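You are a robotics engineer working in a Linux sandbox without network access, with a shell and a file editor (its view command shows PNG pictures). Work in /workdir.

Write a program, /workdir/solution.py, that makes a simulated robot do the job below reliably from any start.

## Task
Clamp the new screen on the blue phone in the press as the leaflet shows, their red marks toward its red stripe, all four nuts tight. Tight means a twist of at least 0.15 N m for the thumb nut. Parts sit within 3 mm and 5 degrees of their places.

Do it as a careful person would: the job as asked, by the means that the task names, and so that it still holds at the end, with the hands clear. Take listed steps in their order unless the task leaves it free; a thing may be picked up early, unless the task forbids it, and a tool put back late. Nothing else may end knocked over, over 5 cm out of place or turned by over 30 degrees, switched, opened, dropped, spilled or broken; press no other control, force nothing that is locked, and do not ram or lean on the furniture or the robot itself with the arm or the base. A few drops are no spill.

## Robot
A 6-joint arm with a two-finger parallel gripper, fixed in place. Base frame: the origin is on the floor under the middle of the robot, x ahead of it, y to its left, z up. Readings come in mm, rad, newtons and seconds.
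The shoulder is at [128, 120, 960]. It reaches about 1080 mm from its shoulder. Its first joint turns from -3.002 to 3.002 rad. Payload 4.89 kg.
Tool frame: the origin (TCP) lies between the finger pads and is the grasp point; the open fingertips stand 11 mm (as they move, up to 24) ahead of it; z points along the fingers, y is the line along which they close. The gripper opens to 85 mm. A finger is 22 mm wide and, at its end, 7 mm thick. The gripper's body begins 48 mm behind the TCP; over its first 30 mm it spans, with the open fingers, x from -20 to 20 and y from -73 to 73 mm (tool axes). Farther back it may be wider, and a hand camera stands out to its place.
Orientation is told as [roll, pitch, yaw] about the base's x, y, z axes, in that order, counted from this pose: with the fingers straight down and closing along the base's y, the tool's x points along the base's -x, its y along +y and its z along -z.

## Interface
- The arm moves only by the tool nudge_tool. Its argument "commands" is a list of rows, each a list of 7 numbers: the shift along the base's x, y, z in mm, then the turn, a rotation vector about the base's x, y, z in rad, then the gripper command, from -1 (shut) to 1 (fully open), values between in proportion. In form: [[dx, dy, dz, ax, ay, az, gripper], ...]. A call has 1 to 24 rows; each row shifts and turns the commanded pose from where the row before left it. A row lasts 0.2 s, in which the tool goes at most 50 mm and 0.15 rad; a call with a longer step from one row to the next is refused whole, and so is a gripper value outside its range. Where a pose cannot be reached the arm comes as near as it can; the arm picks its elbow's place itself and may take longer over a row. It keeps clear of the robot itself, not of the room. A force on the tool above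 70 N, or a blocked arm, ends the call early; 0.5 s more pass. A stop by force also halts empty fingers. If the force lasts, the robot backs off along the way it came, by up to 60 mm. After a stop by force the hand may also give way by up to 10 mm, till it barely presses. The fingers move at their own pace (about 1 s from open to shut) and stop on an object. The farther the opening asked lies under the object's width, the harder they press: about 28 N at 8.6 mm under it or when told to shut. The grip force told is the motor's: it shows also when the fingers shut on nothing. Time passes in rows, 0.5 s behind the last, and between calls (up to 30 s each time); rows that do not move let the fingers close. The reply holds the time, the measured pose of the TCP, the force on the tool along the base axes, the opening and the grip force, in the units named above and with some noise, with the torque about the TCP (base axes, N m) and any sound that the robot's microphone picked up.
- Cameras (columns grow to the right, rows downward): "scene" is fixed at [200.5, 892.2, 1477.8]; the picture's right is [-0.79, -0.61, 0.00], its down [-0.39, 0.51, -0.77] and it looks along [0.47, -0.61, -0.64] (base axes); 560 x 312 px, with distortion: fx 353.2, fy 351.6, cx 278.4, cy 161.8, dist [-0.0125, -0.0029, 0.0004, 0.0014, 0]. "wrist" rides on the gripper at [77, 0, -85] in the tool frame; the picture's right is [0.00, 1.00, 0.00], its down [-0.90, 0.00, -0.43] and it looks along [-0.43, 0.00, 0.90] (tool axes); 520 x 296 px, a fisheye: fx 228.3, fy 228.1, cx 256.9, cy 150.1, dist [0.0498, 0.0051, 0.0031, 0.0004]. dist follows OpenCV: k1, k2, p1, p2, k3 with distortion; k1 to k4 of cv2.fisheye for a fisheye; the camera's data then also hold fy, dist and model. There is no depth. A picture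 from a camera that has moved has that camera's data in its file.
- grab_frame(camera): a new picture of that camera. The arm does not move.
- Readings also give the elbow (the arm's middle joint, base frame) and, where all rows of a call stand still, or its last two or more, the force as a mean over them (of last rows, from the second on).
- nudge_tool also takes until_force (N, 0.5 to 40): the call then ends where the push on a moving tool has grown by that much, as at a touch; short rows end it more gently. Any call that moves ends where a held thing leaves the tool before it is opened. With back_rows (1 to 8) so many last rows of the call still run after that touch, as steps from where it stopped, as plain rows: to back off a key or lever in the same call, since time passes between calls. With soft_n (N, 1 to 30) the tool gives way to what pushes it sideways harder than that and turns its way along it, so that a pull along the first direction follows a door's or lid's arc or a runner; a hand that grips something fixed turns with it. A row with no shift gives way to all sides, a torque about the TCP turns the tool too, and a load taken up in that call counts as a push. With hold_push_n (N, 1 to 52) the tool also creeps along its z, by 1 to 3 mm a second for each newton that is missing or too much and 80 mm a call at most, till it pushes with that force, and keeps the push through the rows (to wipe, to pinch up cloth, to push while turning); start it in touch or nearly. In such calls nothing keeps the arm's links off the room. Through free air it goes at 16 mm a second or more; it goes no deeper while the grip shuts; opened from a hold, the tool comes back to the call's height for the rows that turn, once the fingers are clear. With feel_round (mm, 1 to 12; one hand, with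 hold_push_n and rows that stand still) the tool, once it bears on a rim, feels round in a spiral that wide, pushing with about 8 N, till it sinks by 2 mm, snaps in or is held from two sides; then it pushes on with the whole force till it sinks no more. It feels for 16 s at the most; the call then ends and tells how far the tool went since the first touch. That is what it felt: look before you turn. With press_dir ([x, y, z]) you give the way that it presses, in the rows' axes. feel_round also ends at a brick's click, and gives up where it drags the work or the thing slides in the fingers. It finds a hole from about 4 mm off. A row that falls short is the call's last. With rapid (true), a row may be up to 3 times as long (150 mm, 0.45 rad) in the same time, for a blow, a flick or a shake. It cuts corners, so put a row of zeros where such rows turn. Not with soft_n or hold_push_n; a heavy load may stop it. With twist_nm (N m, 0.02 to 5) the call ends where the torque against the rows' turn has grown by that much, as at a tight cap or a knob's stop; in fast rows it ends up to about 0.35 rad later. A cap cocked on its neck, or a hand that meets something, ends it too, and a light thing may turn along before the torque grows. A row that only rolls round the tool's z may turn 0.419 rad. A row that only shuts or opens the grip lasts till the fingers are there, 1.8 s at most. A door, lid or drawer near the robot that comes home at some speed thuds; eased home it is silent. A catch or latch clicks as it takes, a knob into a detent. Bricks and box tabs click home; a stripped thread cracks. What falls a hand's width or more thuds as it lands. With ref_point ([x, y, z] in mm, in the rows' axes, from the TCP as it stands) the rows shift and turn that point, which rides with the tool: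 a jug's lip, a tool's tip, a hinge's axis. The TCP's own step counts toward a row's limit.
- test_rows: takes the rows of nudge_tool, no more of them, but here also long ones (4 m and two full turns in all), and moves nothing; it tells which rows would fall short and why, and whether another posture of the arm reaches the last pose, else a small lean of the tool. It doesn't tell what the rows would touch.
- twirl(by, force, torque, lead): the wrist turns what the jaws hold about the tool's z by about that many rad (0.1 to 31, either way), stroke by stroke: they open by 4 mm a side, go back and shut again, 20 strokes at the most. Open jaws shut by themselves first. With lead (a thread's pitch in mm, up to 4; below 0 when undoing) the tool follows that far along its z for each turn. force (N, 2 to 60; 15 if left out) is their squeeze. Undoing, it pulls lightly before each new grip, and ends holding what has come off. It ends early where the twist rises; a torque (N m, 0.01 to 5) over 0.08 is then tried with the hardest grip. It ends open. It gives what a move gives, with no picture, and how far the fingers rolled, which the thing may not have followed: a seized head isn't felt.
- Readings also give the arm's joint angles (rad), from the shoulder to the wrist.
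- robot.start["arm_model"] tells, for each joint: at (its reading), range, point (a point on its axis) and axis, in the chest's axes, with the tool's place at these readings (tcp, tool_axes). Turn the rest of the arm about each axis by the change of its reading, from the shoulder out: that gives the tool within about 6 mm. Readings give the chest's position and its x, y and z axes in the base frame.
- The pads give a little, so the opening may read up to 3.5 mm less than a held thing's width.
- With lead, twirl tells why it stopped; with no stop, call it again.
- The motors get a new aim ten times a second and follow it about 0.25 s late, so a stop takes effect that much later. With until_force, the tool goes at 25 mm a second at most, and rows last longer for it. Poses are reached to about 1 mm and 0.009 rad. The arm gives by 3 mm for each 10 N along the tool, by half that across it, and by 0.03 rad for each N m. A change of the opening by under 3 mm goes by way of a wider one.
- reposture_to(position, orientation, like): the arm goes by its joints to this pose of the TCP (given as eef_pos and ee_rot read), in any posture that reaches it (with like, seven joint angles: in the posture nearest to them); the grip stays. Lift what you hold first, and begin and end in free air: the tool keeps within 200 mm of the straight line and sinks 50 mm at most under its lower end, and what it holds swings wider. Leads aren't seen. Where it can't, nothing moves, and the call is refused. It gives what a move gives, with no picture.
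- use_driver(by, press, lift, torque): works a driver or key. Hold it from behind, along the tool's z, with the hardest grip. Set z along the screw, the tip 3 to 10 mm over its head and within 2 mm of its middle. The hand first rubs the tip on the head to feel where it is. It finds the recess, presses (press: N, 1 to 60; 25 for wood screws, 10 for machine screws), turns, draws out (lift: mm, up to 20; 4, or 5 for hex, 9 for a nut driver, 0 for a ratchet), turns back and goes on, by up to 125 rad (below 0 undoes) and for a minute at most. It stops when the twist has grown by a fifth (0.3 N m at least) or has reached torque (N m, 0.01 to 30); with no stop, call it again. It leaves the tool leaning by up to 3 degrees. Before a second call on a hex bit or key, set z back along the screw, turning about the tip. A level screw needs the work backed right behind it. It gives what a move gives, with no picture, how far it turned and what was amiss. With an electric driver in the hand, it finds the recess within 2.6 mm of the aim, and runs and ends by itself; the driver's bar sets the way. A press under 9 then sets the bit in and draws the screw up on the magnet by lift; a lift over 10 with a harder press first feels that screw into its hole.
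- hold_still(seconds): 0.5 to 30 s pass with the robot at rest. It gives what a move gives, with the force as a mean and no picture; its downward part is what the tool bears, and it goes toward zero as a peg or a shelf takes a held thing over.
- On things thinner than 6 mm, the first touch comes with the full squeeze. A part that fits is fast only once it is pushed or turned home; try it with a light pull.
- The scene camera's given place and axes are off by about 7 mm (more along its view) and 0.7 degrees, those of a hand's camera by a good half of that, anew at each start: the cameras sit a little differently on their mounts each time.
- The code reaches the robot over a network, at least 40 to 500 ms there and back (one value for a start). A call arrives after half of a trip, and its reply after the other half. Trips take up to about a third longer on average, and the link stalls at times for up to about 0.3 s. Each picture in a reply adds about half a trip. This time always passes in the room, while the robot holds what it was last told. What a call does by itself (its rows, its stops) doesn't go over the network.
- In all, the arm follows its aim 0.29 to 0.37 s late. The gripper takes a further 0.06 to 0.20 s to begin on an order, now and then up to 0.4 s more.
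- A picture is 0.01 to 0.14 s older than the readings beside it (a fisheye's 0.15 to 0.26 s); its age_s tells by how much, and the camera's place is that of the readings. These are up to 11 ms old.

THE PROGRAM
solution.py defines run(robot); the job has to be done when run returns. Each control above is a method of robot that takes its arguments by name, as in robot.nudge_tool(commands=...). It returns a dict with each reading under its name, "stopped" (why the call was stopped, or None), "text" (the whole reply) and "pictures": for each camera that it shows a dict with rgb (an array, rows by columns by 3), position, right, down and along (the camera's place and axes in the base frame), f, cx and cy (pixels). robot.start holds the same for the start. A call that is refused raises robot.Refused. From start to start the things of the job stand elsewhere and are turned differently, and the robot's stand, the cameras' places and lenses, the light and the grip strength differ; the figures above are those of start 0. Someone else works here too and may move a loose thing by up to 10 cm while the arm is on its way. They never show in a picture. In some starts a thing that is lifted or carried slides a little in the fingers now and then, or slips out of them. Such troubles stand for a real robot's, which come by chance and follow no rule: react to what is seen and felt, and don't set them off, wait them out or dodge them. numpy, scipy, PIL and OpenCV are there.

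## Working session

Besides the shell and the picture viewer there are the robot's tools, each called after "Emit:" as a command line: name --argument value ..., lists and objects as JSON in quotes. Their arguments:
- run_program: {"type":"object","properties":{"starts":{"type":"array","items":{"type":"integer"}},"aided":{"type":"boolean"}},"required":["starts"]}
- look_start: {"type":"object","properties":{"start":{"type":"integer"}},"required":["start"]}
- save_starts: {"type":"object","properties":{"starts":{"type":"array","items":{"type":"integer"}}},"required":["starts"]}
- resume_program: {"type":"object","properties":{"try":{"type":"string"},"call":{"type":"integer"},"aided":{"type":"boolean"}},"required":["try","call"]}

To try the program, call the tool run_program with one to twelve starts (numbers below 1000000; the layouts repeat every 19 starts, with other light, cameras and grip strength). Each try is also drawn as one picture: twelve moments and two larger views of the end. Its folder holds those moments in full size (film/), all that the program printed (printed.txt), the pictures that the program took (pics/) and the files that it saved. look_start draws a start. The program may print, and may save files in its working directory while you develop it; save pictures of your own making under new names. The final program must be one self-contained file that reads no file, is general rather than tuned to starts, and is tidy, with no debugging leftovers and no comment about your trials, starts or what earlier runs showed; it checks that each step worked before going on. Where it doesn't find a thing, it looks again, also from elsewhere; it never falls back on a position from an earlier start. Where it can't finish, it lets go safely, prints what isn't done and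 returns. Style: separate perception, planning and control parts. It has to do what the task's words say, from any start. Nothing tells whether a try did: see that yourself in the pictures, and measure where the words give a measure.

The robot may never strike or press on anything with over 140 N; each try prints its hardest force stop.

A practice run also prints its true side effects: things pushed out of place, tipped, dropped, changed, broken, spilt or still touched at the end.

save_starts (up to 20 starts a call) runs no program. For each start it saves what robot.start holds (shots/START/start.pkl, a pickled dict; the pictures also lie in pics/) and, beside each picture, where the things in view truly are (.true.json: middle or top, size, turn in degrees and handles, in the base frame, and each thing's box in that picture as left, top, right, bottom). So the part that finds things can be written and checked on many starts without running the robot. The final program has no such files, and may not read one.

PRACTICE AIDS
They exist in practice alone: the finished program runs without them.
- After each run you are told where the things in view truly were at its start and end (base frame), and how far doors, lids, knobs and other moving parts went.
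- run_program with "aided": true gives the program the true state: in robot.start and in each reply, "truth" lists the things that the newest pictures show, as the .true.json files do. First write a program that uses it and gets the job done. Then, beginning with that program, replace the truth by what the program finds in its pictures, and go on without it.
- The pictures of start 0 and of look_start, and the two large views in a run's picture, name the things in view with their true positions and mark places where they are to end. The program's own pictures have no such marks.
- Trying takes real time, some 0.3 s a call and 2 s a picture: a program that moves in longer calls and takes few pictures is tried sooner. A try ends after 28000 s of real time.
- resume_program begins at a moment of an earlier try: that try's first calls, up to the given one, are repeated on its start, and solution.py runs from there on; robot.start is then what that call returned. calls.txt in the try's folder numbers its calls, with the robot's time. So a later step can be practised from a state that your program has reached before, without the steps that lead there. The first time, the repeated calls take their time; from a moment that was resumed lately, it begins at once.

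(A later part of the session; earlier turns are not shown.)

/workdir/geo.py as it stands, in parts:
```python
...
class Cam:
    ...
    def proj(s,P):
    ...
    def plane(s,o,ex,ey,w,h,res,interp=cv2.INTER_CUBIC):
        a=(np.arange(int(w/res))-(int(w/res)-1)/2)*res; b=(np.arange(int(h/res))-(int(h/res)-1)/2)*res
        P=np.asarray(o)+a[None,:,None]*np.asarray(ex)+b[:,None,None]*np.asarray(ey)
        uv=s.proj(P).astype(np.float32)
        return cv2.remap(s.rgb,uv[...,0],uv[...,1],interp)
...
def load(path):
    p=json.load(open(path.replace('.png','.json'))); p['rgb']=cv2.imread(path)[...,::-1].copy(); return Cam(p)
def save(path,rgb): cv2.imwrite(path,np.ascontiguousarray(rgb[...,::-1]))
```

```bash
cd /workdir; python3 -c "
from geo import *
import glob
fs=sorted(glob.glob('runs/005_start0/pics/*wrist.png'))[1:]
cs=[load(f) for f in fs]
def crop(c,P,r=40,k=6):
    u,v=c.proj(P); return cv2.resize(cv2.getRectSubPix(c.rgb,(2*r,2*r),(round(u)+.5,round(v)+.5))[::-1,::-1],None,fx=k,fy=k,interpolation=cv2.INTER_CUBIC)
r1=[crop(cs[i],[660,221,750],36,5) for i in (15,16,17,18)]
r2=[crop(cs[20],[677,350,755],18,10),crop(cs[20],[677,420,755],18,10),crop(cs[19],[712,337,775],36,5),crop(cs[20],[712,433,775],36,5)]
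r3=[crop(cs[16],[673,156,750],36,5),crop(cs[17],[723,204,750],36,5),crop(cs[3],[677,350,750],18,10),crop(cs[3],[712,337,770],36,5)]
save('v/a.png',np.vstack([np.hstack(r) for r in (r1,r2,r3)]))
"
```

```text
(no output)
```

View /workdir/v/a.png

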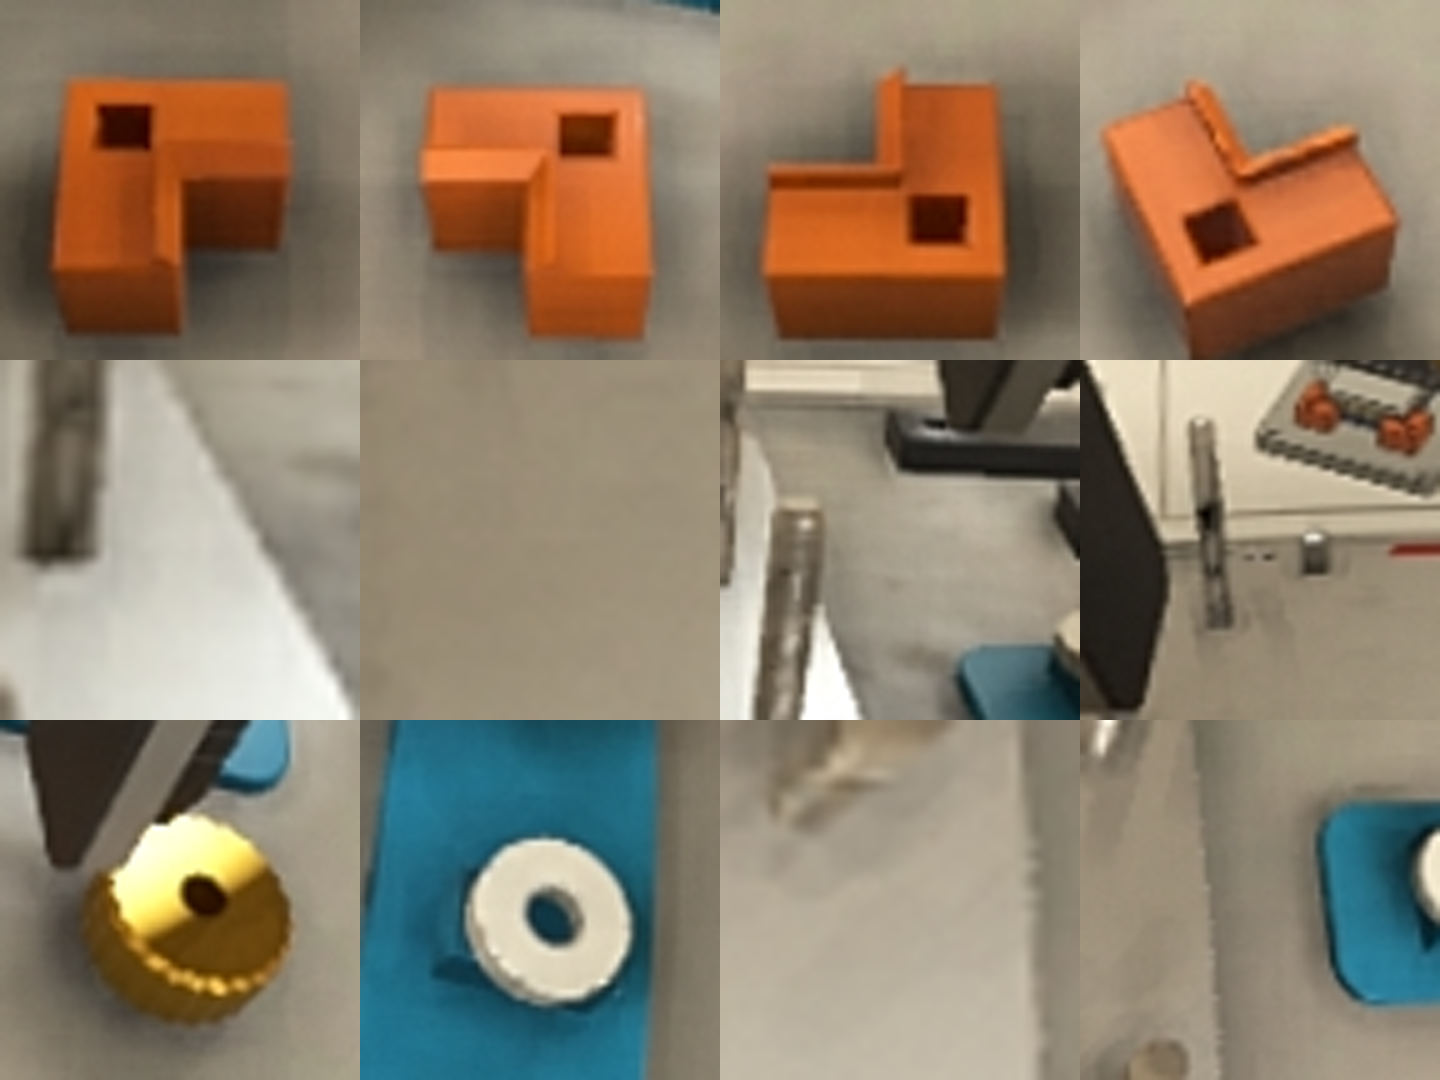

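```bash
cd /workdir; cat > cal0.py <<'E'
from geo import *
import glob,copy
from scipy.optimize import least_squares
from scipy.ndimage import gaussian_filter1d
def adj(c,x):
    d=copy.copy(c); d.p=c.p+x[:3]@c.R; d.R=Rot.from_rotvec(x[3:6]).as_matrix()@c.R; return d
def ring(c,x,y,z0,z1,r,inner=False,n=40):
    a=np.arange(n)*2*np.pi/n; N=np.c_[np.cos(a),np.sin(a),0*a]; P=np.array([x,y,z1])+r*N
    if inner: N=-N
    face=((c.p-P)*N).sum(1)>0
    P[face,2]=z0
    return P,N
def measure(c,ch,P,N,reach):
    uv=c.proj(P); T=np.cross([0,0,1],N); t=c.proj(P+.1*T)-uv; t/=np.linalg.norm(t,axis=1)[:,None]
    n=np.c_[t[:,1],-t[:,0]]; n*=np.sign(((c.proj(P+.1*N)-uv)*n).sum(1))[:,None]
    s=np.arange(-reach,reach+.01,.1)
    q=(uv[:,None]+s[None,:,None]*n[:,None]).astype(np.float32)
    pr=cv2.remap(ch,q[...,0],q[...,1],cv2.INTER_CUBIC)
    g=-gaussian_filter1d(pr,6,order=1,axis=1,mode='nearest')*10
    k=g.argmax(1); return uv+s[k][:,None]*n,n,g.max(1)
def fingers(uv): return (uv[:,1]>175)|(uv[:,1]<4)|(uv[:,0]<25)|(uv[:,0]>495)
if __name__=='__main__':
  fs=sorted(glob.glob('runs/005_start0/pics/*wrist.png'))[1:]
  cs=[load(f) for f in fs[:19]]+[load(f) for f in sorted(glob.glob('runs/004_start0/pics/*wrist.png'))[16:23]]
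  x=np.r_[np.zeros(6),723,296,723,250,723,204,723,158,756,9,3.3,0]
  def model(x,c,w):
      a=ring(c,x[6+2*w],x[7+2*w],x[14]-4,x[14],x[15]); return a
  for it,reach in enumerate((8,5,3,2,2)):
    obs=[]
    for i,c0 in enumerate(cs):
        c=adj(c0,x); ch=c.rgb[...,0].astype(np.float32)
        for w in range(4):
            P,N=model(x,c,w)
            uv=c.proj(P)
            if fingers(uv).any(): continue
            m,n,g=measure(c,ch,P,N,reach); obs.append((i,w,m,n,g>20))
    def res(x,split=False):
        out=[]
        for i,w,m,n,ok in obs:
            c=adj(cs[i],x); P,N=model(x,c,w); out.append((((c.proj(P)-m)*n).sum(1)+x[17])*ok)
        return out if split else np.concatenate(out)
    r=least_squares(res,x,loss='soft_l1',f_scale=.3,x_scale=[1]*3+[.005]*3+[1]*12); x=r.x
    print(np.round(x[:3],2),np.round(np.degrees(x[3:6]),3),np.round(x[6:],2),r.fun.std(),len(obs))
  for (i,w,m,n,ok),e in zip(obs,res(x,True)):
      print((i,w),np.round(np.linalg.lstsq(n[ok],e[ok])[0],2),end=' ')
  np.save('x0.npy',x)
E
python3 cal0.py
```

```text
[-2.37  3.28  0.99] [-0.419 -0.46   0.207] [722.93 295.22 723.02 249.19 723.   203.23 723.09 157.41 756.62   9.45
   3.3   -1.5 ] 1.0933382922243375 51
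[-2.56  3.07  0.91] [-0.318 -0.503  0.191] [ 7.2288e+02  2.9518e+02  7.2299e+02  2.4913e+02  7.2299e+02  2.0322e+02
  7.2303e+02  1.5722e+02  7.5672e+02  9.5200e+00  2.7000e-01 -1.3100e+00] 0.6312170674625054 51
[-2.56  3.11  1.04] [-0.359 -0.503  0.2  ] [ 7.2292e+02  2.9512e+02  7.2299e+02  2.4914e+02  7.2301e+02  2.0322e+02
  7.2305e+02  1.5731e+02  7.5631e+02  9.4100e+00  5.0903e+03 -1.0400e+00] 0.5406711317184301 51
[-2.45  2.95  0.7 ] [-0.249 -0.467  0.212] [ 7.2300e+02  2.9517e+02  7.2304e+02  2.4921e+02  7.2306e+02  2.0324e+02
  7.2308e+02  1.5728e+02  7.5615e+02  9.0900e+00  5.0903e+03 -3.8000e-01] 0.33279343436135184 51
[-2.43  2.91  0.62] [-0.223 -0.459  0.21 ] [ 7.23020e+02  2.95170e+02  7.23060e+02  2.49230e+02  7.23070e+02
  2.03240e+02  7.23090e+02  1.57260e+02  7.56150e+02  9.00000e+00
  5.09029e+03 -2.70000e-01] 0.3731735912890406 51
(3, 0) [0.26 0.02] (3, 1) [0.23 0.19] (3, 2) [-0.08  0.11] (3, 3) [-0.18  0.09] (4, 0) [ 0.11 -0.2 ] (5, 0) [0.07 0.07] (6, 0) [-0.45 -0.2 ] (6, 1) [-0.24  0.16] (7, 0) [-0.33 -0.2 ] (7, 1) [0.   0.02] (7, 2) [-0.07  0.21] (7, 3) [-0.06  0.23] (8, 0) [ 0.47 -0.34] (8, 1) [ 0.44 -0.28] (8, 2) [ 0.11 -0.39] (8, 3) [-0.26 -0.32] (9, 2) [-0.24 -0.36] (9, 3) [-0.36 -0.08] (10, 0) [-0.12 -0.12] (10, 1) [ 0.11 -0.22] (10, 2) [ 0.19 -0.26] (10, 3) [ 0.34 -0.3 ] (11, 0) [-0.04  0.23] (11, 1) [ 0.11 -0.17] (12, 0) [-0.13 -0.02] (12, 1) [-0.03  0.1 ] (12, 2) [0.13 0.  ] (12, 3) [0.06 0.01] (14, 0) [0.33 0.15] (14, 1) [0.22 0.15] (14, 2) [ 0.26 -0.08] (14, 3) [ 0.23 -0.29] (15, 0) [0.02 0.43] (17, 2) [-0.13 -0.02] (17, 3) [-0.07 -0.05] (18, 0) [-0.33  0.07] (18, 1) [-0.1   0.03] (18, 2) [-0.06  0.06] (18, 3) [-0.08 -0.05] (19, 0) [0.56 0.11] (19, 1) [0.2  0.37] (19, 2) [0.08 0.05] (19, 3) [0.01 0.1 ] (24, 0) [-0.23 -0.01] (24, 1) [-0.16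 -0.02] (24, 2) [-0.11  0.13] (24, 3) [-0.21  0.18] (25, 0) [ 0.01 -0.02] (25, 1) [-0.26 -0.09] (25, 2) [ 0.08 -0.08] (25, 3) [ 0.3  -0.05] 
```

```bash
cd /workdir; cat > cal1.py <<'E'
from cal0 import *
np.set_printoptions(suppress=True,linewidth=150)
fs=sorted(glob.glob('runs/005_start0/pics/*wrist.png'))[1:]
cs=[load(f) for f in fs[:19]]+[load(f) for f in sorted(glob.glob('runs/004_start0/pics/*wrist.png'))[16:23]]
x0=np.r_[np.load('x0.npy'),np.zeros(5)]; x0[16]=0
def adj2(c,x):
    d=adj(c,x); d.K=c.K.copy(); d.D=c.D.copy(); d.K[0,0]*=1+x[18]; d.K[1,1]*=1+x[18]+x[22]; d.K[0,2]+=x[19]; d.K[1,2]+=x[20]; d.D[0]+=x[21]; return d
def model(x,c,w): return ring(c,x[6+2*w],x[7+2*w],x[14]-4+x[16],x[14],x[15])
for free in ([],[16],[16,18],[16,18,19,20],[16,18,19,20,21,22]):
  x=x0.copy()
  idx=list(range(16))+[17]+free
  for it,reach in enumerate((2,2,2)):
    obs=[]
    for i,c0 in enumerate(cs):
        c=adj2(c0,x); ch=c.rgb[...,0].astype(np.float32)
        for w in range(4):
            P,N=model(x,c,w)
            uv=c.proj(P)
            if fingers(uv).any(): continue
            m,n,g=measure(c,ch,P,N,reach); obs.append((i,w,m,n,g>20))
    def res(y,split=False):
        x[idx]=y
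        out=[]
        for i,w,m,n,ok in obs:
            c=adj2(cs[i],x); P,N=model(x,c,w); out.append((((c.proj(P)-m)*n).sum(1)+x[17])*ok)
        return out if split else np.concatenate(out)
    r=least_squares(res,x[idx],loss='soft_l1',f_scale=.3,x_scale='jac'); x[idx]=r.x
  E=np.array([np.linalg.lstsq(n[ok],e[ok])[0] for (i,w,m,n,ok),e in zip(obs,res(r.x,True))])
  print(np.round(x[:3],2),np.round(np.degrees(x[3:6]),3),np.round(x[6:],3),r.fun.std(),E.std(0))
for (i,w,m,n,ok),e in zip(obs,E): print((i,w),np.round(e,2),end=' ')
E
python3 cal1.py
```

```text
[-2.43  2.92  0.63] [-0.226 -0.459  0.211] [723.01  295.17  723.06  249.23  723.074 203.238 723.1   157.263 756.163   8.995   0.     -0.282   0.      0.      0.      0.      0.   ] 0.3959355900153089 [0.23279888 0.18631324]
[-2.42  2.93  0.68] [-0.24  -0.454  0.213] [723.001 295.162 723.052 249.221 723.065 203.242 723.097 157.268 756.078   8.995   0.187  -0.256   0.      0.      0.      0.      0.   ] 0.414548141460686 [0.24016156 0.18497637]
[-2.42  2.96  0.55] [-0.246 -0.454  0.213] [723.006 295.168 723.051 249.23  723.066 203.242 723.1   157.264 756.09    9.008   0.174  -0.272   0.001   0.      0.      0.      0.   ] 0.40579226976524435 [0.23400011 0.18317068]
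[-2.76  2.86  0.78] [-0.515  0.14   0.241] [722.981 295.165 723.051 249.249 723.073 203.255 723.109 157.271 755.982   8.994   0.163  -0.262   0.001  -2.878  -1.064   0.      0.   ] 0.4103521082174137 [0.23337303 0.15604472]
[-2.76  2.96  0.37] [-0.522  0.144  0.245] [722.991 295.168 723.057 249.235 723.077 203.277 723.128 157.264 756.026   9.036   0.139  -0.321   0.004  -2.891  -1.002  -0.004  -0.001] 0.39835814729566926 [0.1989173  0.15604695]
(3, 0) [ 0.14 -0.06] (3, 1) [0.12 0.08] (3, 2) [-0.14 -0.02] (3, 3) [-0.11 -0.08] (4, 0) [-0.   -0.14] (5, 0) [-0.02  0.1 ] (6, 0) [-0.4  -0.25] (6, 1) [-0.36  0.08] (7, 0) [-0.28 -0.21] (7, 1) [-0.21 -0.11] (7, 2) [0.03 0.16] (7, 3) [0.03 0.05] (8, 0) [ 0.27 -0.35] (8, 1) [ 0.33 -0.24] (8, 2) [ 0.08 -0.33] (8, 3) [-0.19 -0.33] (9, 2) [-0.29 -0.27] (9, 3) [-0.48 -0.07] (10, 0) [ 0.01 -0.08] (10, 1) [ 0.13 -0.13] (10, 2) [ 0.11 -0.19] (10, 3) [ 0.16 -0.29] (11, 0) [-0.17  0.24] (11, 1) [ 0.06 -0.13] (12, 0) [-0.08 -0.09] (12, 1) [0.   0.09] (12, 2) [ 0.08 -0.03] (12, 3) [-0.1  0. ] (14, 0) [0.05 0.12] (14, 1) [0.14 0.12] (14, 2) [ 0.18 -0.1 ] (14, 3) [ 0.2  -0.19] (15, 0) [0.06 0.36] (17, 2) [-0.12 -0.03] (17, 3) [0.07 0.11] (18, 0) [-0.18  0.05] (18, 1) [0.04 0.07] (18, 2) [0.   0.08] (18, 3) [-0.09 -0.08] (19, 0) [0.43 0.06] (19, 1) [0.35 0.24] (19, 2) [0.08 0.03] (19, 3) [0.08 0.06] (24, 0) [-0.15  0.03] (24, 1) [-0.15 -0.05] (24, 2) [-0.18  0.17] (24, 3) [-0.28  0.12] (25, 0) [ 0.04 -0.16] (25, 1) [-0.21 -0.11] (25, 2) [ 0.23 -0.05] (25, 3) [0.41 0.03] 
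```

```bash
cd /workdir; cat > m1.py <<'E'
from cal0 import *
x=np.load('x0.npy')
fs=sorted(glob.glob('runs/005_start0/pics/*wrist.png'))[1:]
cs=[adj(load(f),x) for f in fs]
c4=[adj(load(f),x) for f in sorted(glob.glob('runs/004_start0/pics/*wrist.png'))]
E
python3 -c "
from m1 import *
for z in (748,749,750,751,752):
    ps=[]
    for c in cs[:8]+c4[16:18]:
        im=c.top([830,380,z],100,60,.2).astype(float); red=im[...,0]-im[...,1]
        m=red>45; n,l,st,ce=cv2.connectedComponentsWithStats(m.astype(np.uint8))
        if n<2: continue
        k=1+st[1:,4].argmax()
        if st[k,4]*.04<300: continue
        r=cv2.minAreaRect(np.argwhere(l==k)[:,::-1].astype(np.float32))
        ps.append([830-(ce[k,1]-149.5)*.2,380-(ce[k,0]-249.5)*.2,max(r[1])*.2,min(r[1])*.2,r[2]])
    ps=np.array(ps); print(z,len(ps),ps.mean(0).round(2),ps.std(0).round(2))
print(ps.round(2))
ims=[c.top([745,382,750],160,230,.33) for c in (cs[1],cs[3],cs[5],c4[17])]
save('v/a.png',np.hstack(ims))
"
```

```text
748 10 [810.46 404.81  45.58  10.02  80.98] [ 1.22  1.08  0.53  0.5  26.86]
749 10 [809.95 404.66  45.27  10.04  71.91] [ 0.88  0.81  0.54  0.49 35.85]
750 10 [809.45 404.54  45.04   9.93  80.97] [ 0.53  0.54  0.55  0.5  26.99]
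751 10 [808.95 404.41  44.78   9.88  89.93] [0.2  0.26 0.51 0.46 0.14]
752 10 [808.45 404.26  44.55   9.85  62.94] [ 0.19  0.12  0.55  0.48 41.2 ]
[[808.73 404.15  44.2    9.2   -0.  ]
 [808.41 404.45  44.8    9.8   90.  ]
 [808.24 404.23  44.8   10.4   90.  ]
 [808.33 404.31  44.8   10.4    0.  ]
 [808.49 404.04  45.    10.4   90.  ]
 [808.63 404.2   45.    10.     0.  ]
 [808.62 404.41  44.63   9.79  89.7 ]
 [808.64 404.36  44.6    9.6   90.  ]
 [808.2  404.15  44.6   10.    90.  ]
 [808.2  404.32  43.02   8.91  89.66]]
```

View /workdir/v/a.png

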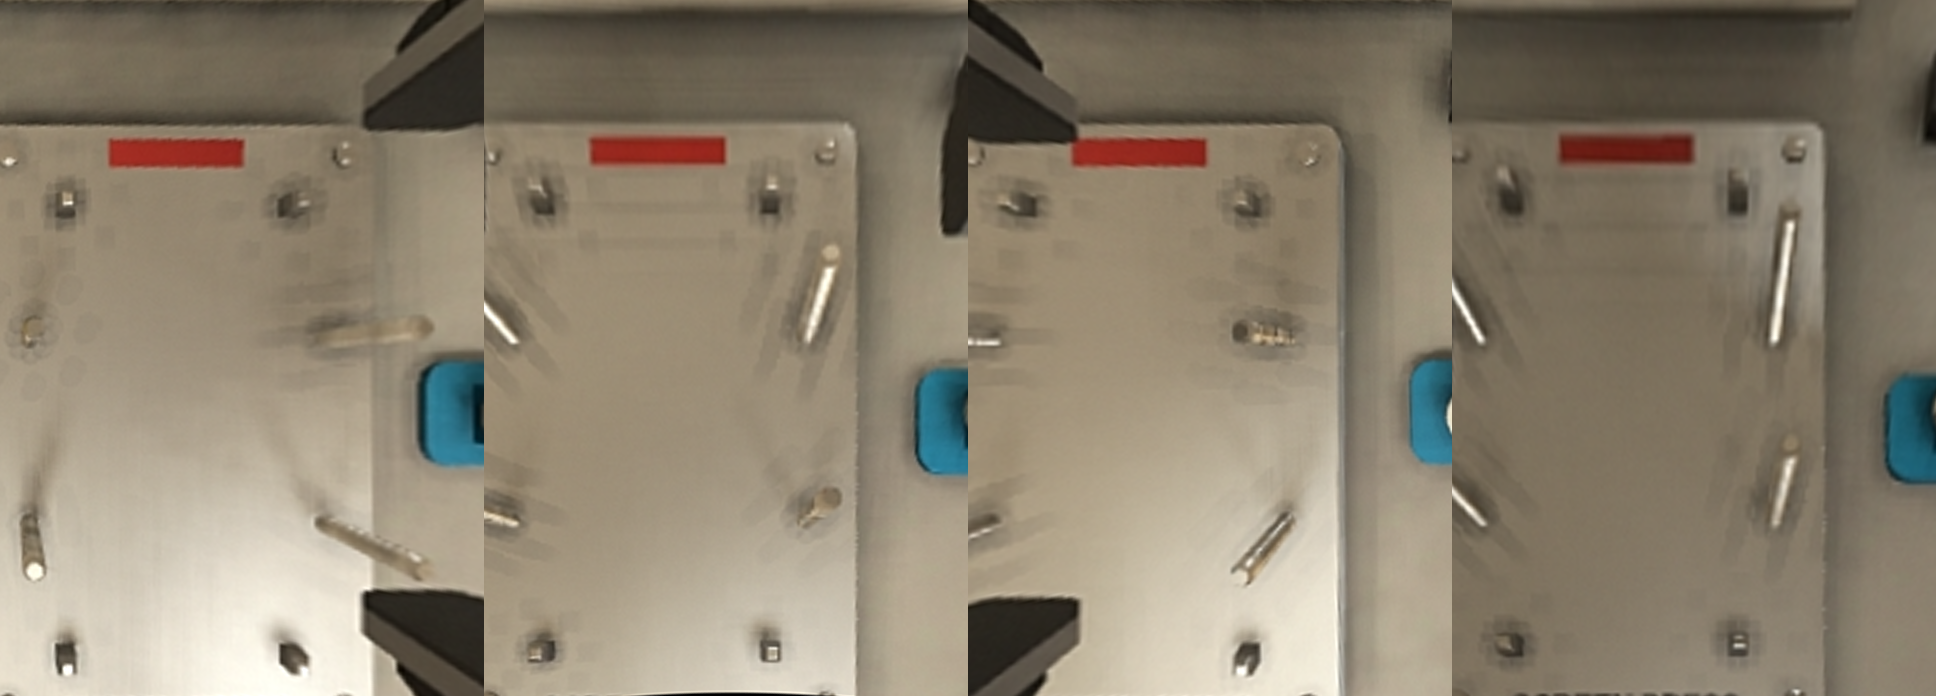

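```bash
cd /workdir; python3 -c "
from m1 import *
def stack(views,o,w,h,res):
    S=[]
    for c in views:
        im=c.top(o,w,h,res).astype(float)
        a=(np.arange(im.shape[1])-(im.shape[1]-1)/2)*res; b=(np.arange(im.shape[0])-(im.shape[0]-1)/2)*res
        P=np.array(o)+a[None,:,None]*np.array([0,-1,0])+b[:,None,None]*np.array([-1,0,0])
        uv=c.proj(P); bad=((uv[...,1]>180)&(np.abs(uv[...,0]-257)>60))|(uv[...,1]>280)|(uv[...,1]<2)|(uv[...,0]<15)|(uv[...,0]>505)
        g=im.mean(2); g=g/np.median(g[~bad]) if (~bad).any() else g
        g[bad]=np.nan; S.append(g)
    return np.array(S)
V=cs[:8]+[c4[i] for i in (2,16,17,18,21,25)]+cs[19:21]
S=stack(V,[717,404,752],150,230,.2)
m=np.nanmedian(S,0); im=np.clip((m-.3)*200,0,255).astype(np.uint8); im=cv2.cvtColor(im,cv2.COLOR_GRAY2RGB)
def px(x,y): return (int(round((374.5-(y-404)/.2)*16)),int(round((574.5-(x-717)/.2)*16)))
for sx in (1,-1):
  for sy in (1,-1):
    cv2.circle(im,px(717+sx*30,404.2+sy*48),15*16,(255,0,0),1,cv2.LINE_AA,4)
    cv2.rectangle(im,px(717+sx*74-3,404.2+sy*38-3),px(717+sx*74+3,404.2+sy*38+3),(255,0,0),1,cv2.LINE_AA,4)
save('v/a.png',im)
" 2>/dev/null
```

```text
(no output)
```

View /workdir/v/a.png

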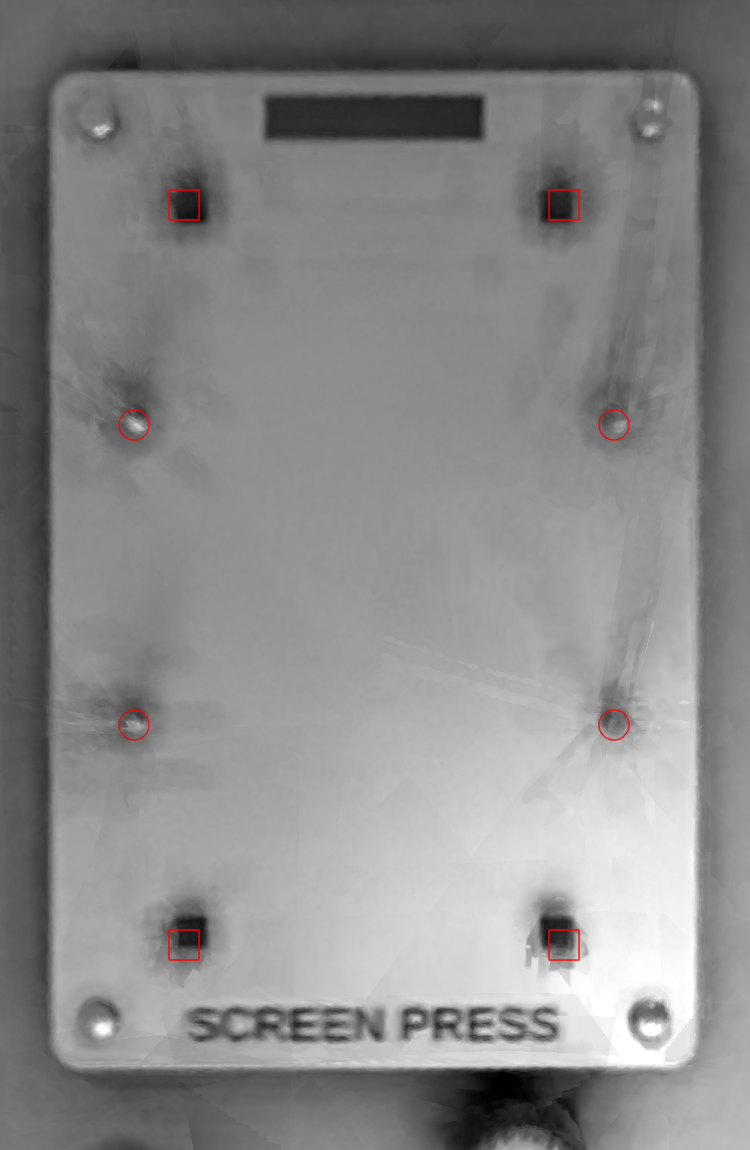

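```bash
cd /workdir; python3 -c "
from m1 import *
yaw=np.radians(105); ex=np.array([np.cos(yaw),np.sin(yaw),0]); ey=np.array([-np.sin(yaw),np.cos(yaw),0])
# hole centre at several heights
for z in (754,755,756,757):
    ps=[]
    for c in cs[15:19]:
        im=c.plane([660,221,z],ex,-ey,40,40,.1).astype(float); r=im[...,0]
        sub=(r<135)&(im[...,2]<30); n,l,st,ce=cv2.connectedComponentsWithStats(sub.astype(np.uint8))
        k=min([k for k in range(1,n) if 2500<st[k,4]<6000],key=lambda k:im[l==k][:,0].mean())
        ps.append([*((ce[k]-199.5)*[.1,-.1]),np.sqrt(st[k,4])*.1])
    print(z,np.mean(ps,0).round(2),np.std(ps,0).round(2))
ims=[]
for c in cs[15:19]:
    im=c.plane([660,221,755],ex,-ey,44,44,.1)
    for k in range(-20,21,5):
        for j in range(-20,21,5): cv2.circle(im,(220+k*10,220+j*10),1,(0,0,255),-1)
    ims.append(im)
r2=[]
for c,P in ((cs[19],[688,356,780]),(cs[20],[688,356,780]),(cs[19],[688,452,780]),(cs[20],[645.2,367,760])):
    d=np.array(P)-c.p; d[2]=0; d/=np.linalg.norm(d); r=np.array([d[1],-d[0],0])
    res=.16 if P[2]==780 else .05
    im=c.plane(P,r,[0,0,-1],440*res+1e-6,440*res+1e-6,res)
    for k in range(-30,31,5 if P[2]==780 else 2): cv2.circle(im,(220,int(220-k/res)),2 if k else 4,(255,0,0),-1)
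    r2.append(im)
save('v/a.png',np.vstack([np.hstack(ims),np.hstack(r2)]))
"
```

```text
754 [-5.53 -8.8   6.18] [1.61 4.71 0.36]
755 [-5.55 -8.7   6.12] [1.3  4.97 0.37]
756 [-5.55 -8.59  6.05] [1.16 5.25 0.39]
757 [-5.56 -8.49  5.97] [1.21 5.56 0.41]
```

View /workdir/v/a.png

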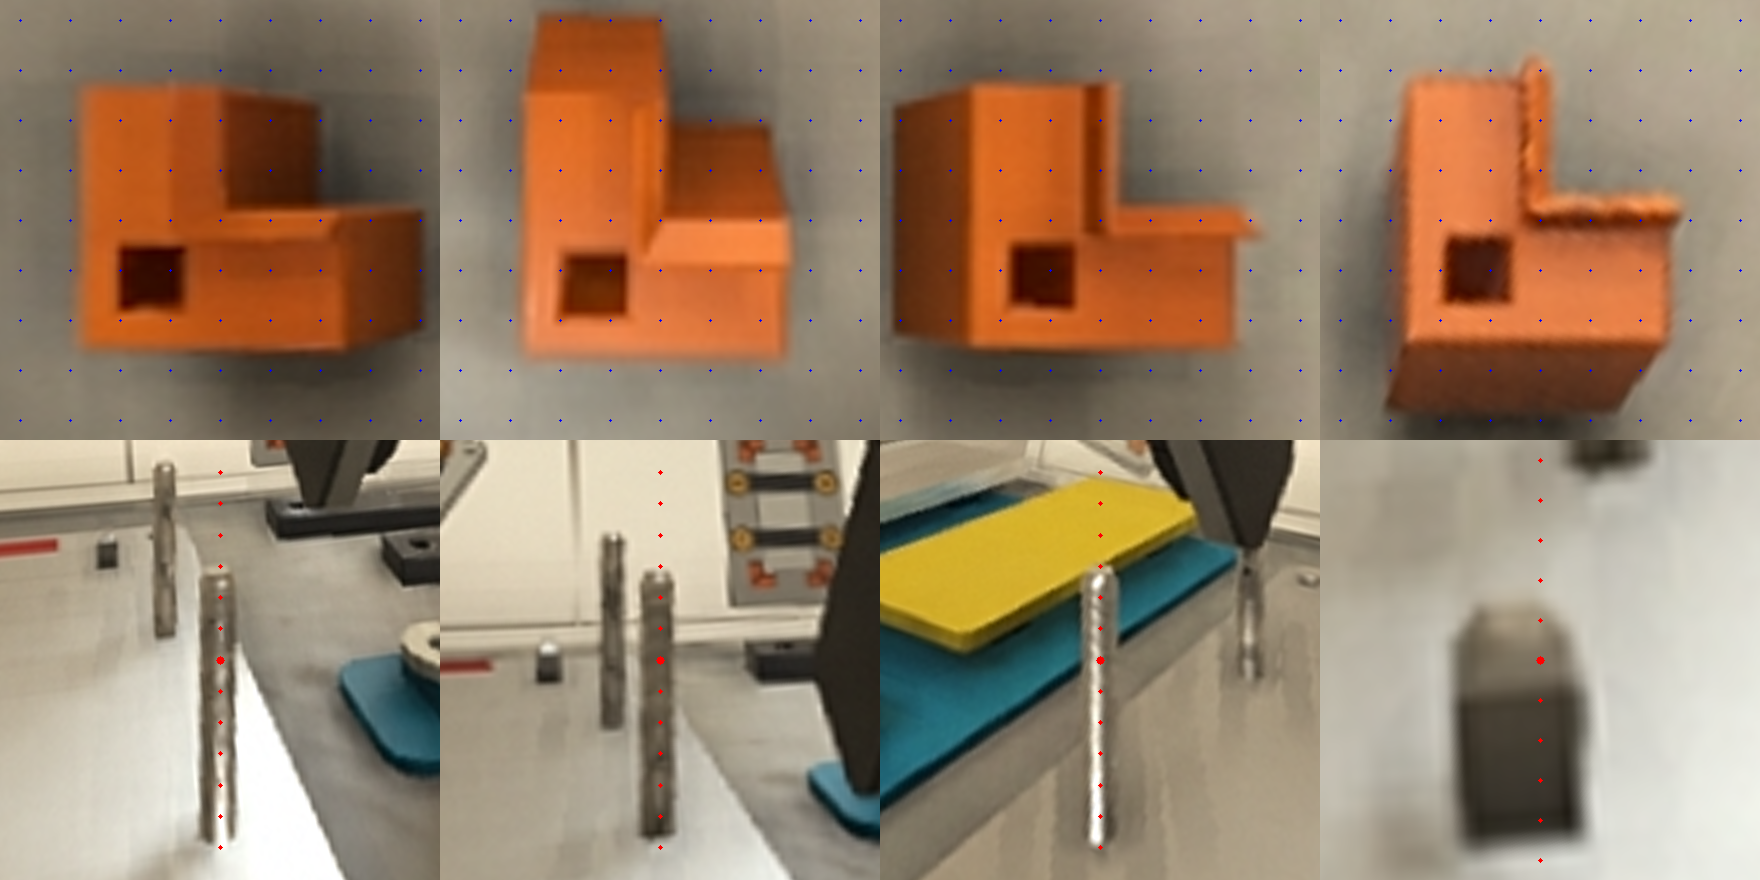

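```bash
cd /workdir; ls runs/005_start0/film; python3 -c "
from m1 import *
def box(im,c,H,lo,hi,col):
    import itertools
    V=np.array(list(itertools.product(*zip(lo,hi))),float)
    for i in range(8):
        for j in range(i):
            if (V[i]!=V[j]).sum()==1:
                P=H+V[i]+np.linspace(0,1,8)[:,None]*(V[j]-V[i]); uv=(c.proj(P)+.5)*1.7-.5
                cv2.polylines(im,[np.round(uv).astype(np.int32)],False,col,1)
ims=[]
for c,g,H in ((cs[21],84.9,[561.1,324.9,774.8]),(cs[23],58.9,[559.8,325,775.2]),(cs[25],29.2,[559.5,325.1,775.2]),(cs[26],21.2,[559.9,324.3,774.8])):
    im=cv2.resize(c.rgb,None,fx=1.7,fy=1.7,interpolation=cv2.INTER_CUBIC)
    im=(255*(im/255)**.6).astype(np.uint8)
    t=24.1-(55-np.sqrt(55**2-((g-14)/2)**2))
    for s in (1,-1):
        box(im,c,np.array(H),(-11,s*g/2,-t),(11,s*(g/2+7),-t+38),(255,0,0))
    ims.append(im[250:])
sc=[cv2.resize(load(f'shots/{i}/pics/000_scene.png').rgb[y:y+147,x:x+147],(442,442),interpolation=cv2.INTER_CUBIC) for i,x,y in ((3,90,0),(12,310,0),(11,380,0),(1,350,0))]
sc=[(255*(im/255)**.6).astype(np.uint8) for im in sc]
save('v/a.png',np.vstack([np.hstack(ims[:2]),np.hstack(ims[2:]),np.hstack(sc)]))
"
```

```text
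00_0s.png
01_15s.png
02_27s.png
03_41s.png
04_52s.png
05_67s.png
06_87s.png
07_99s.png
08_113s.png
09_127s.png
10_143s.png
11_156s.png
```

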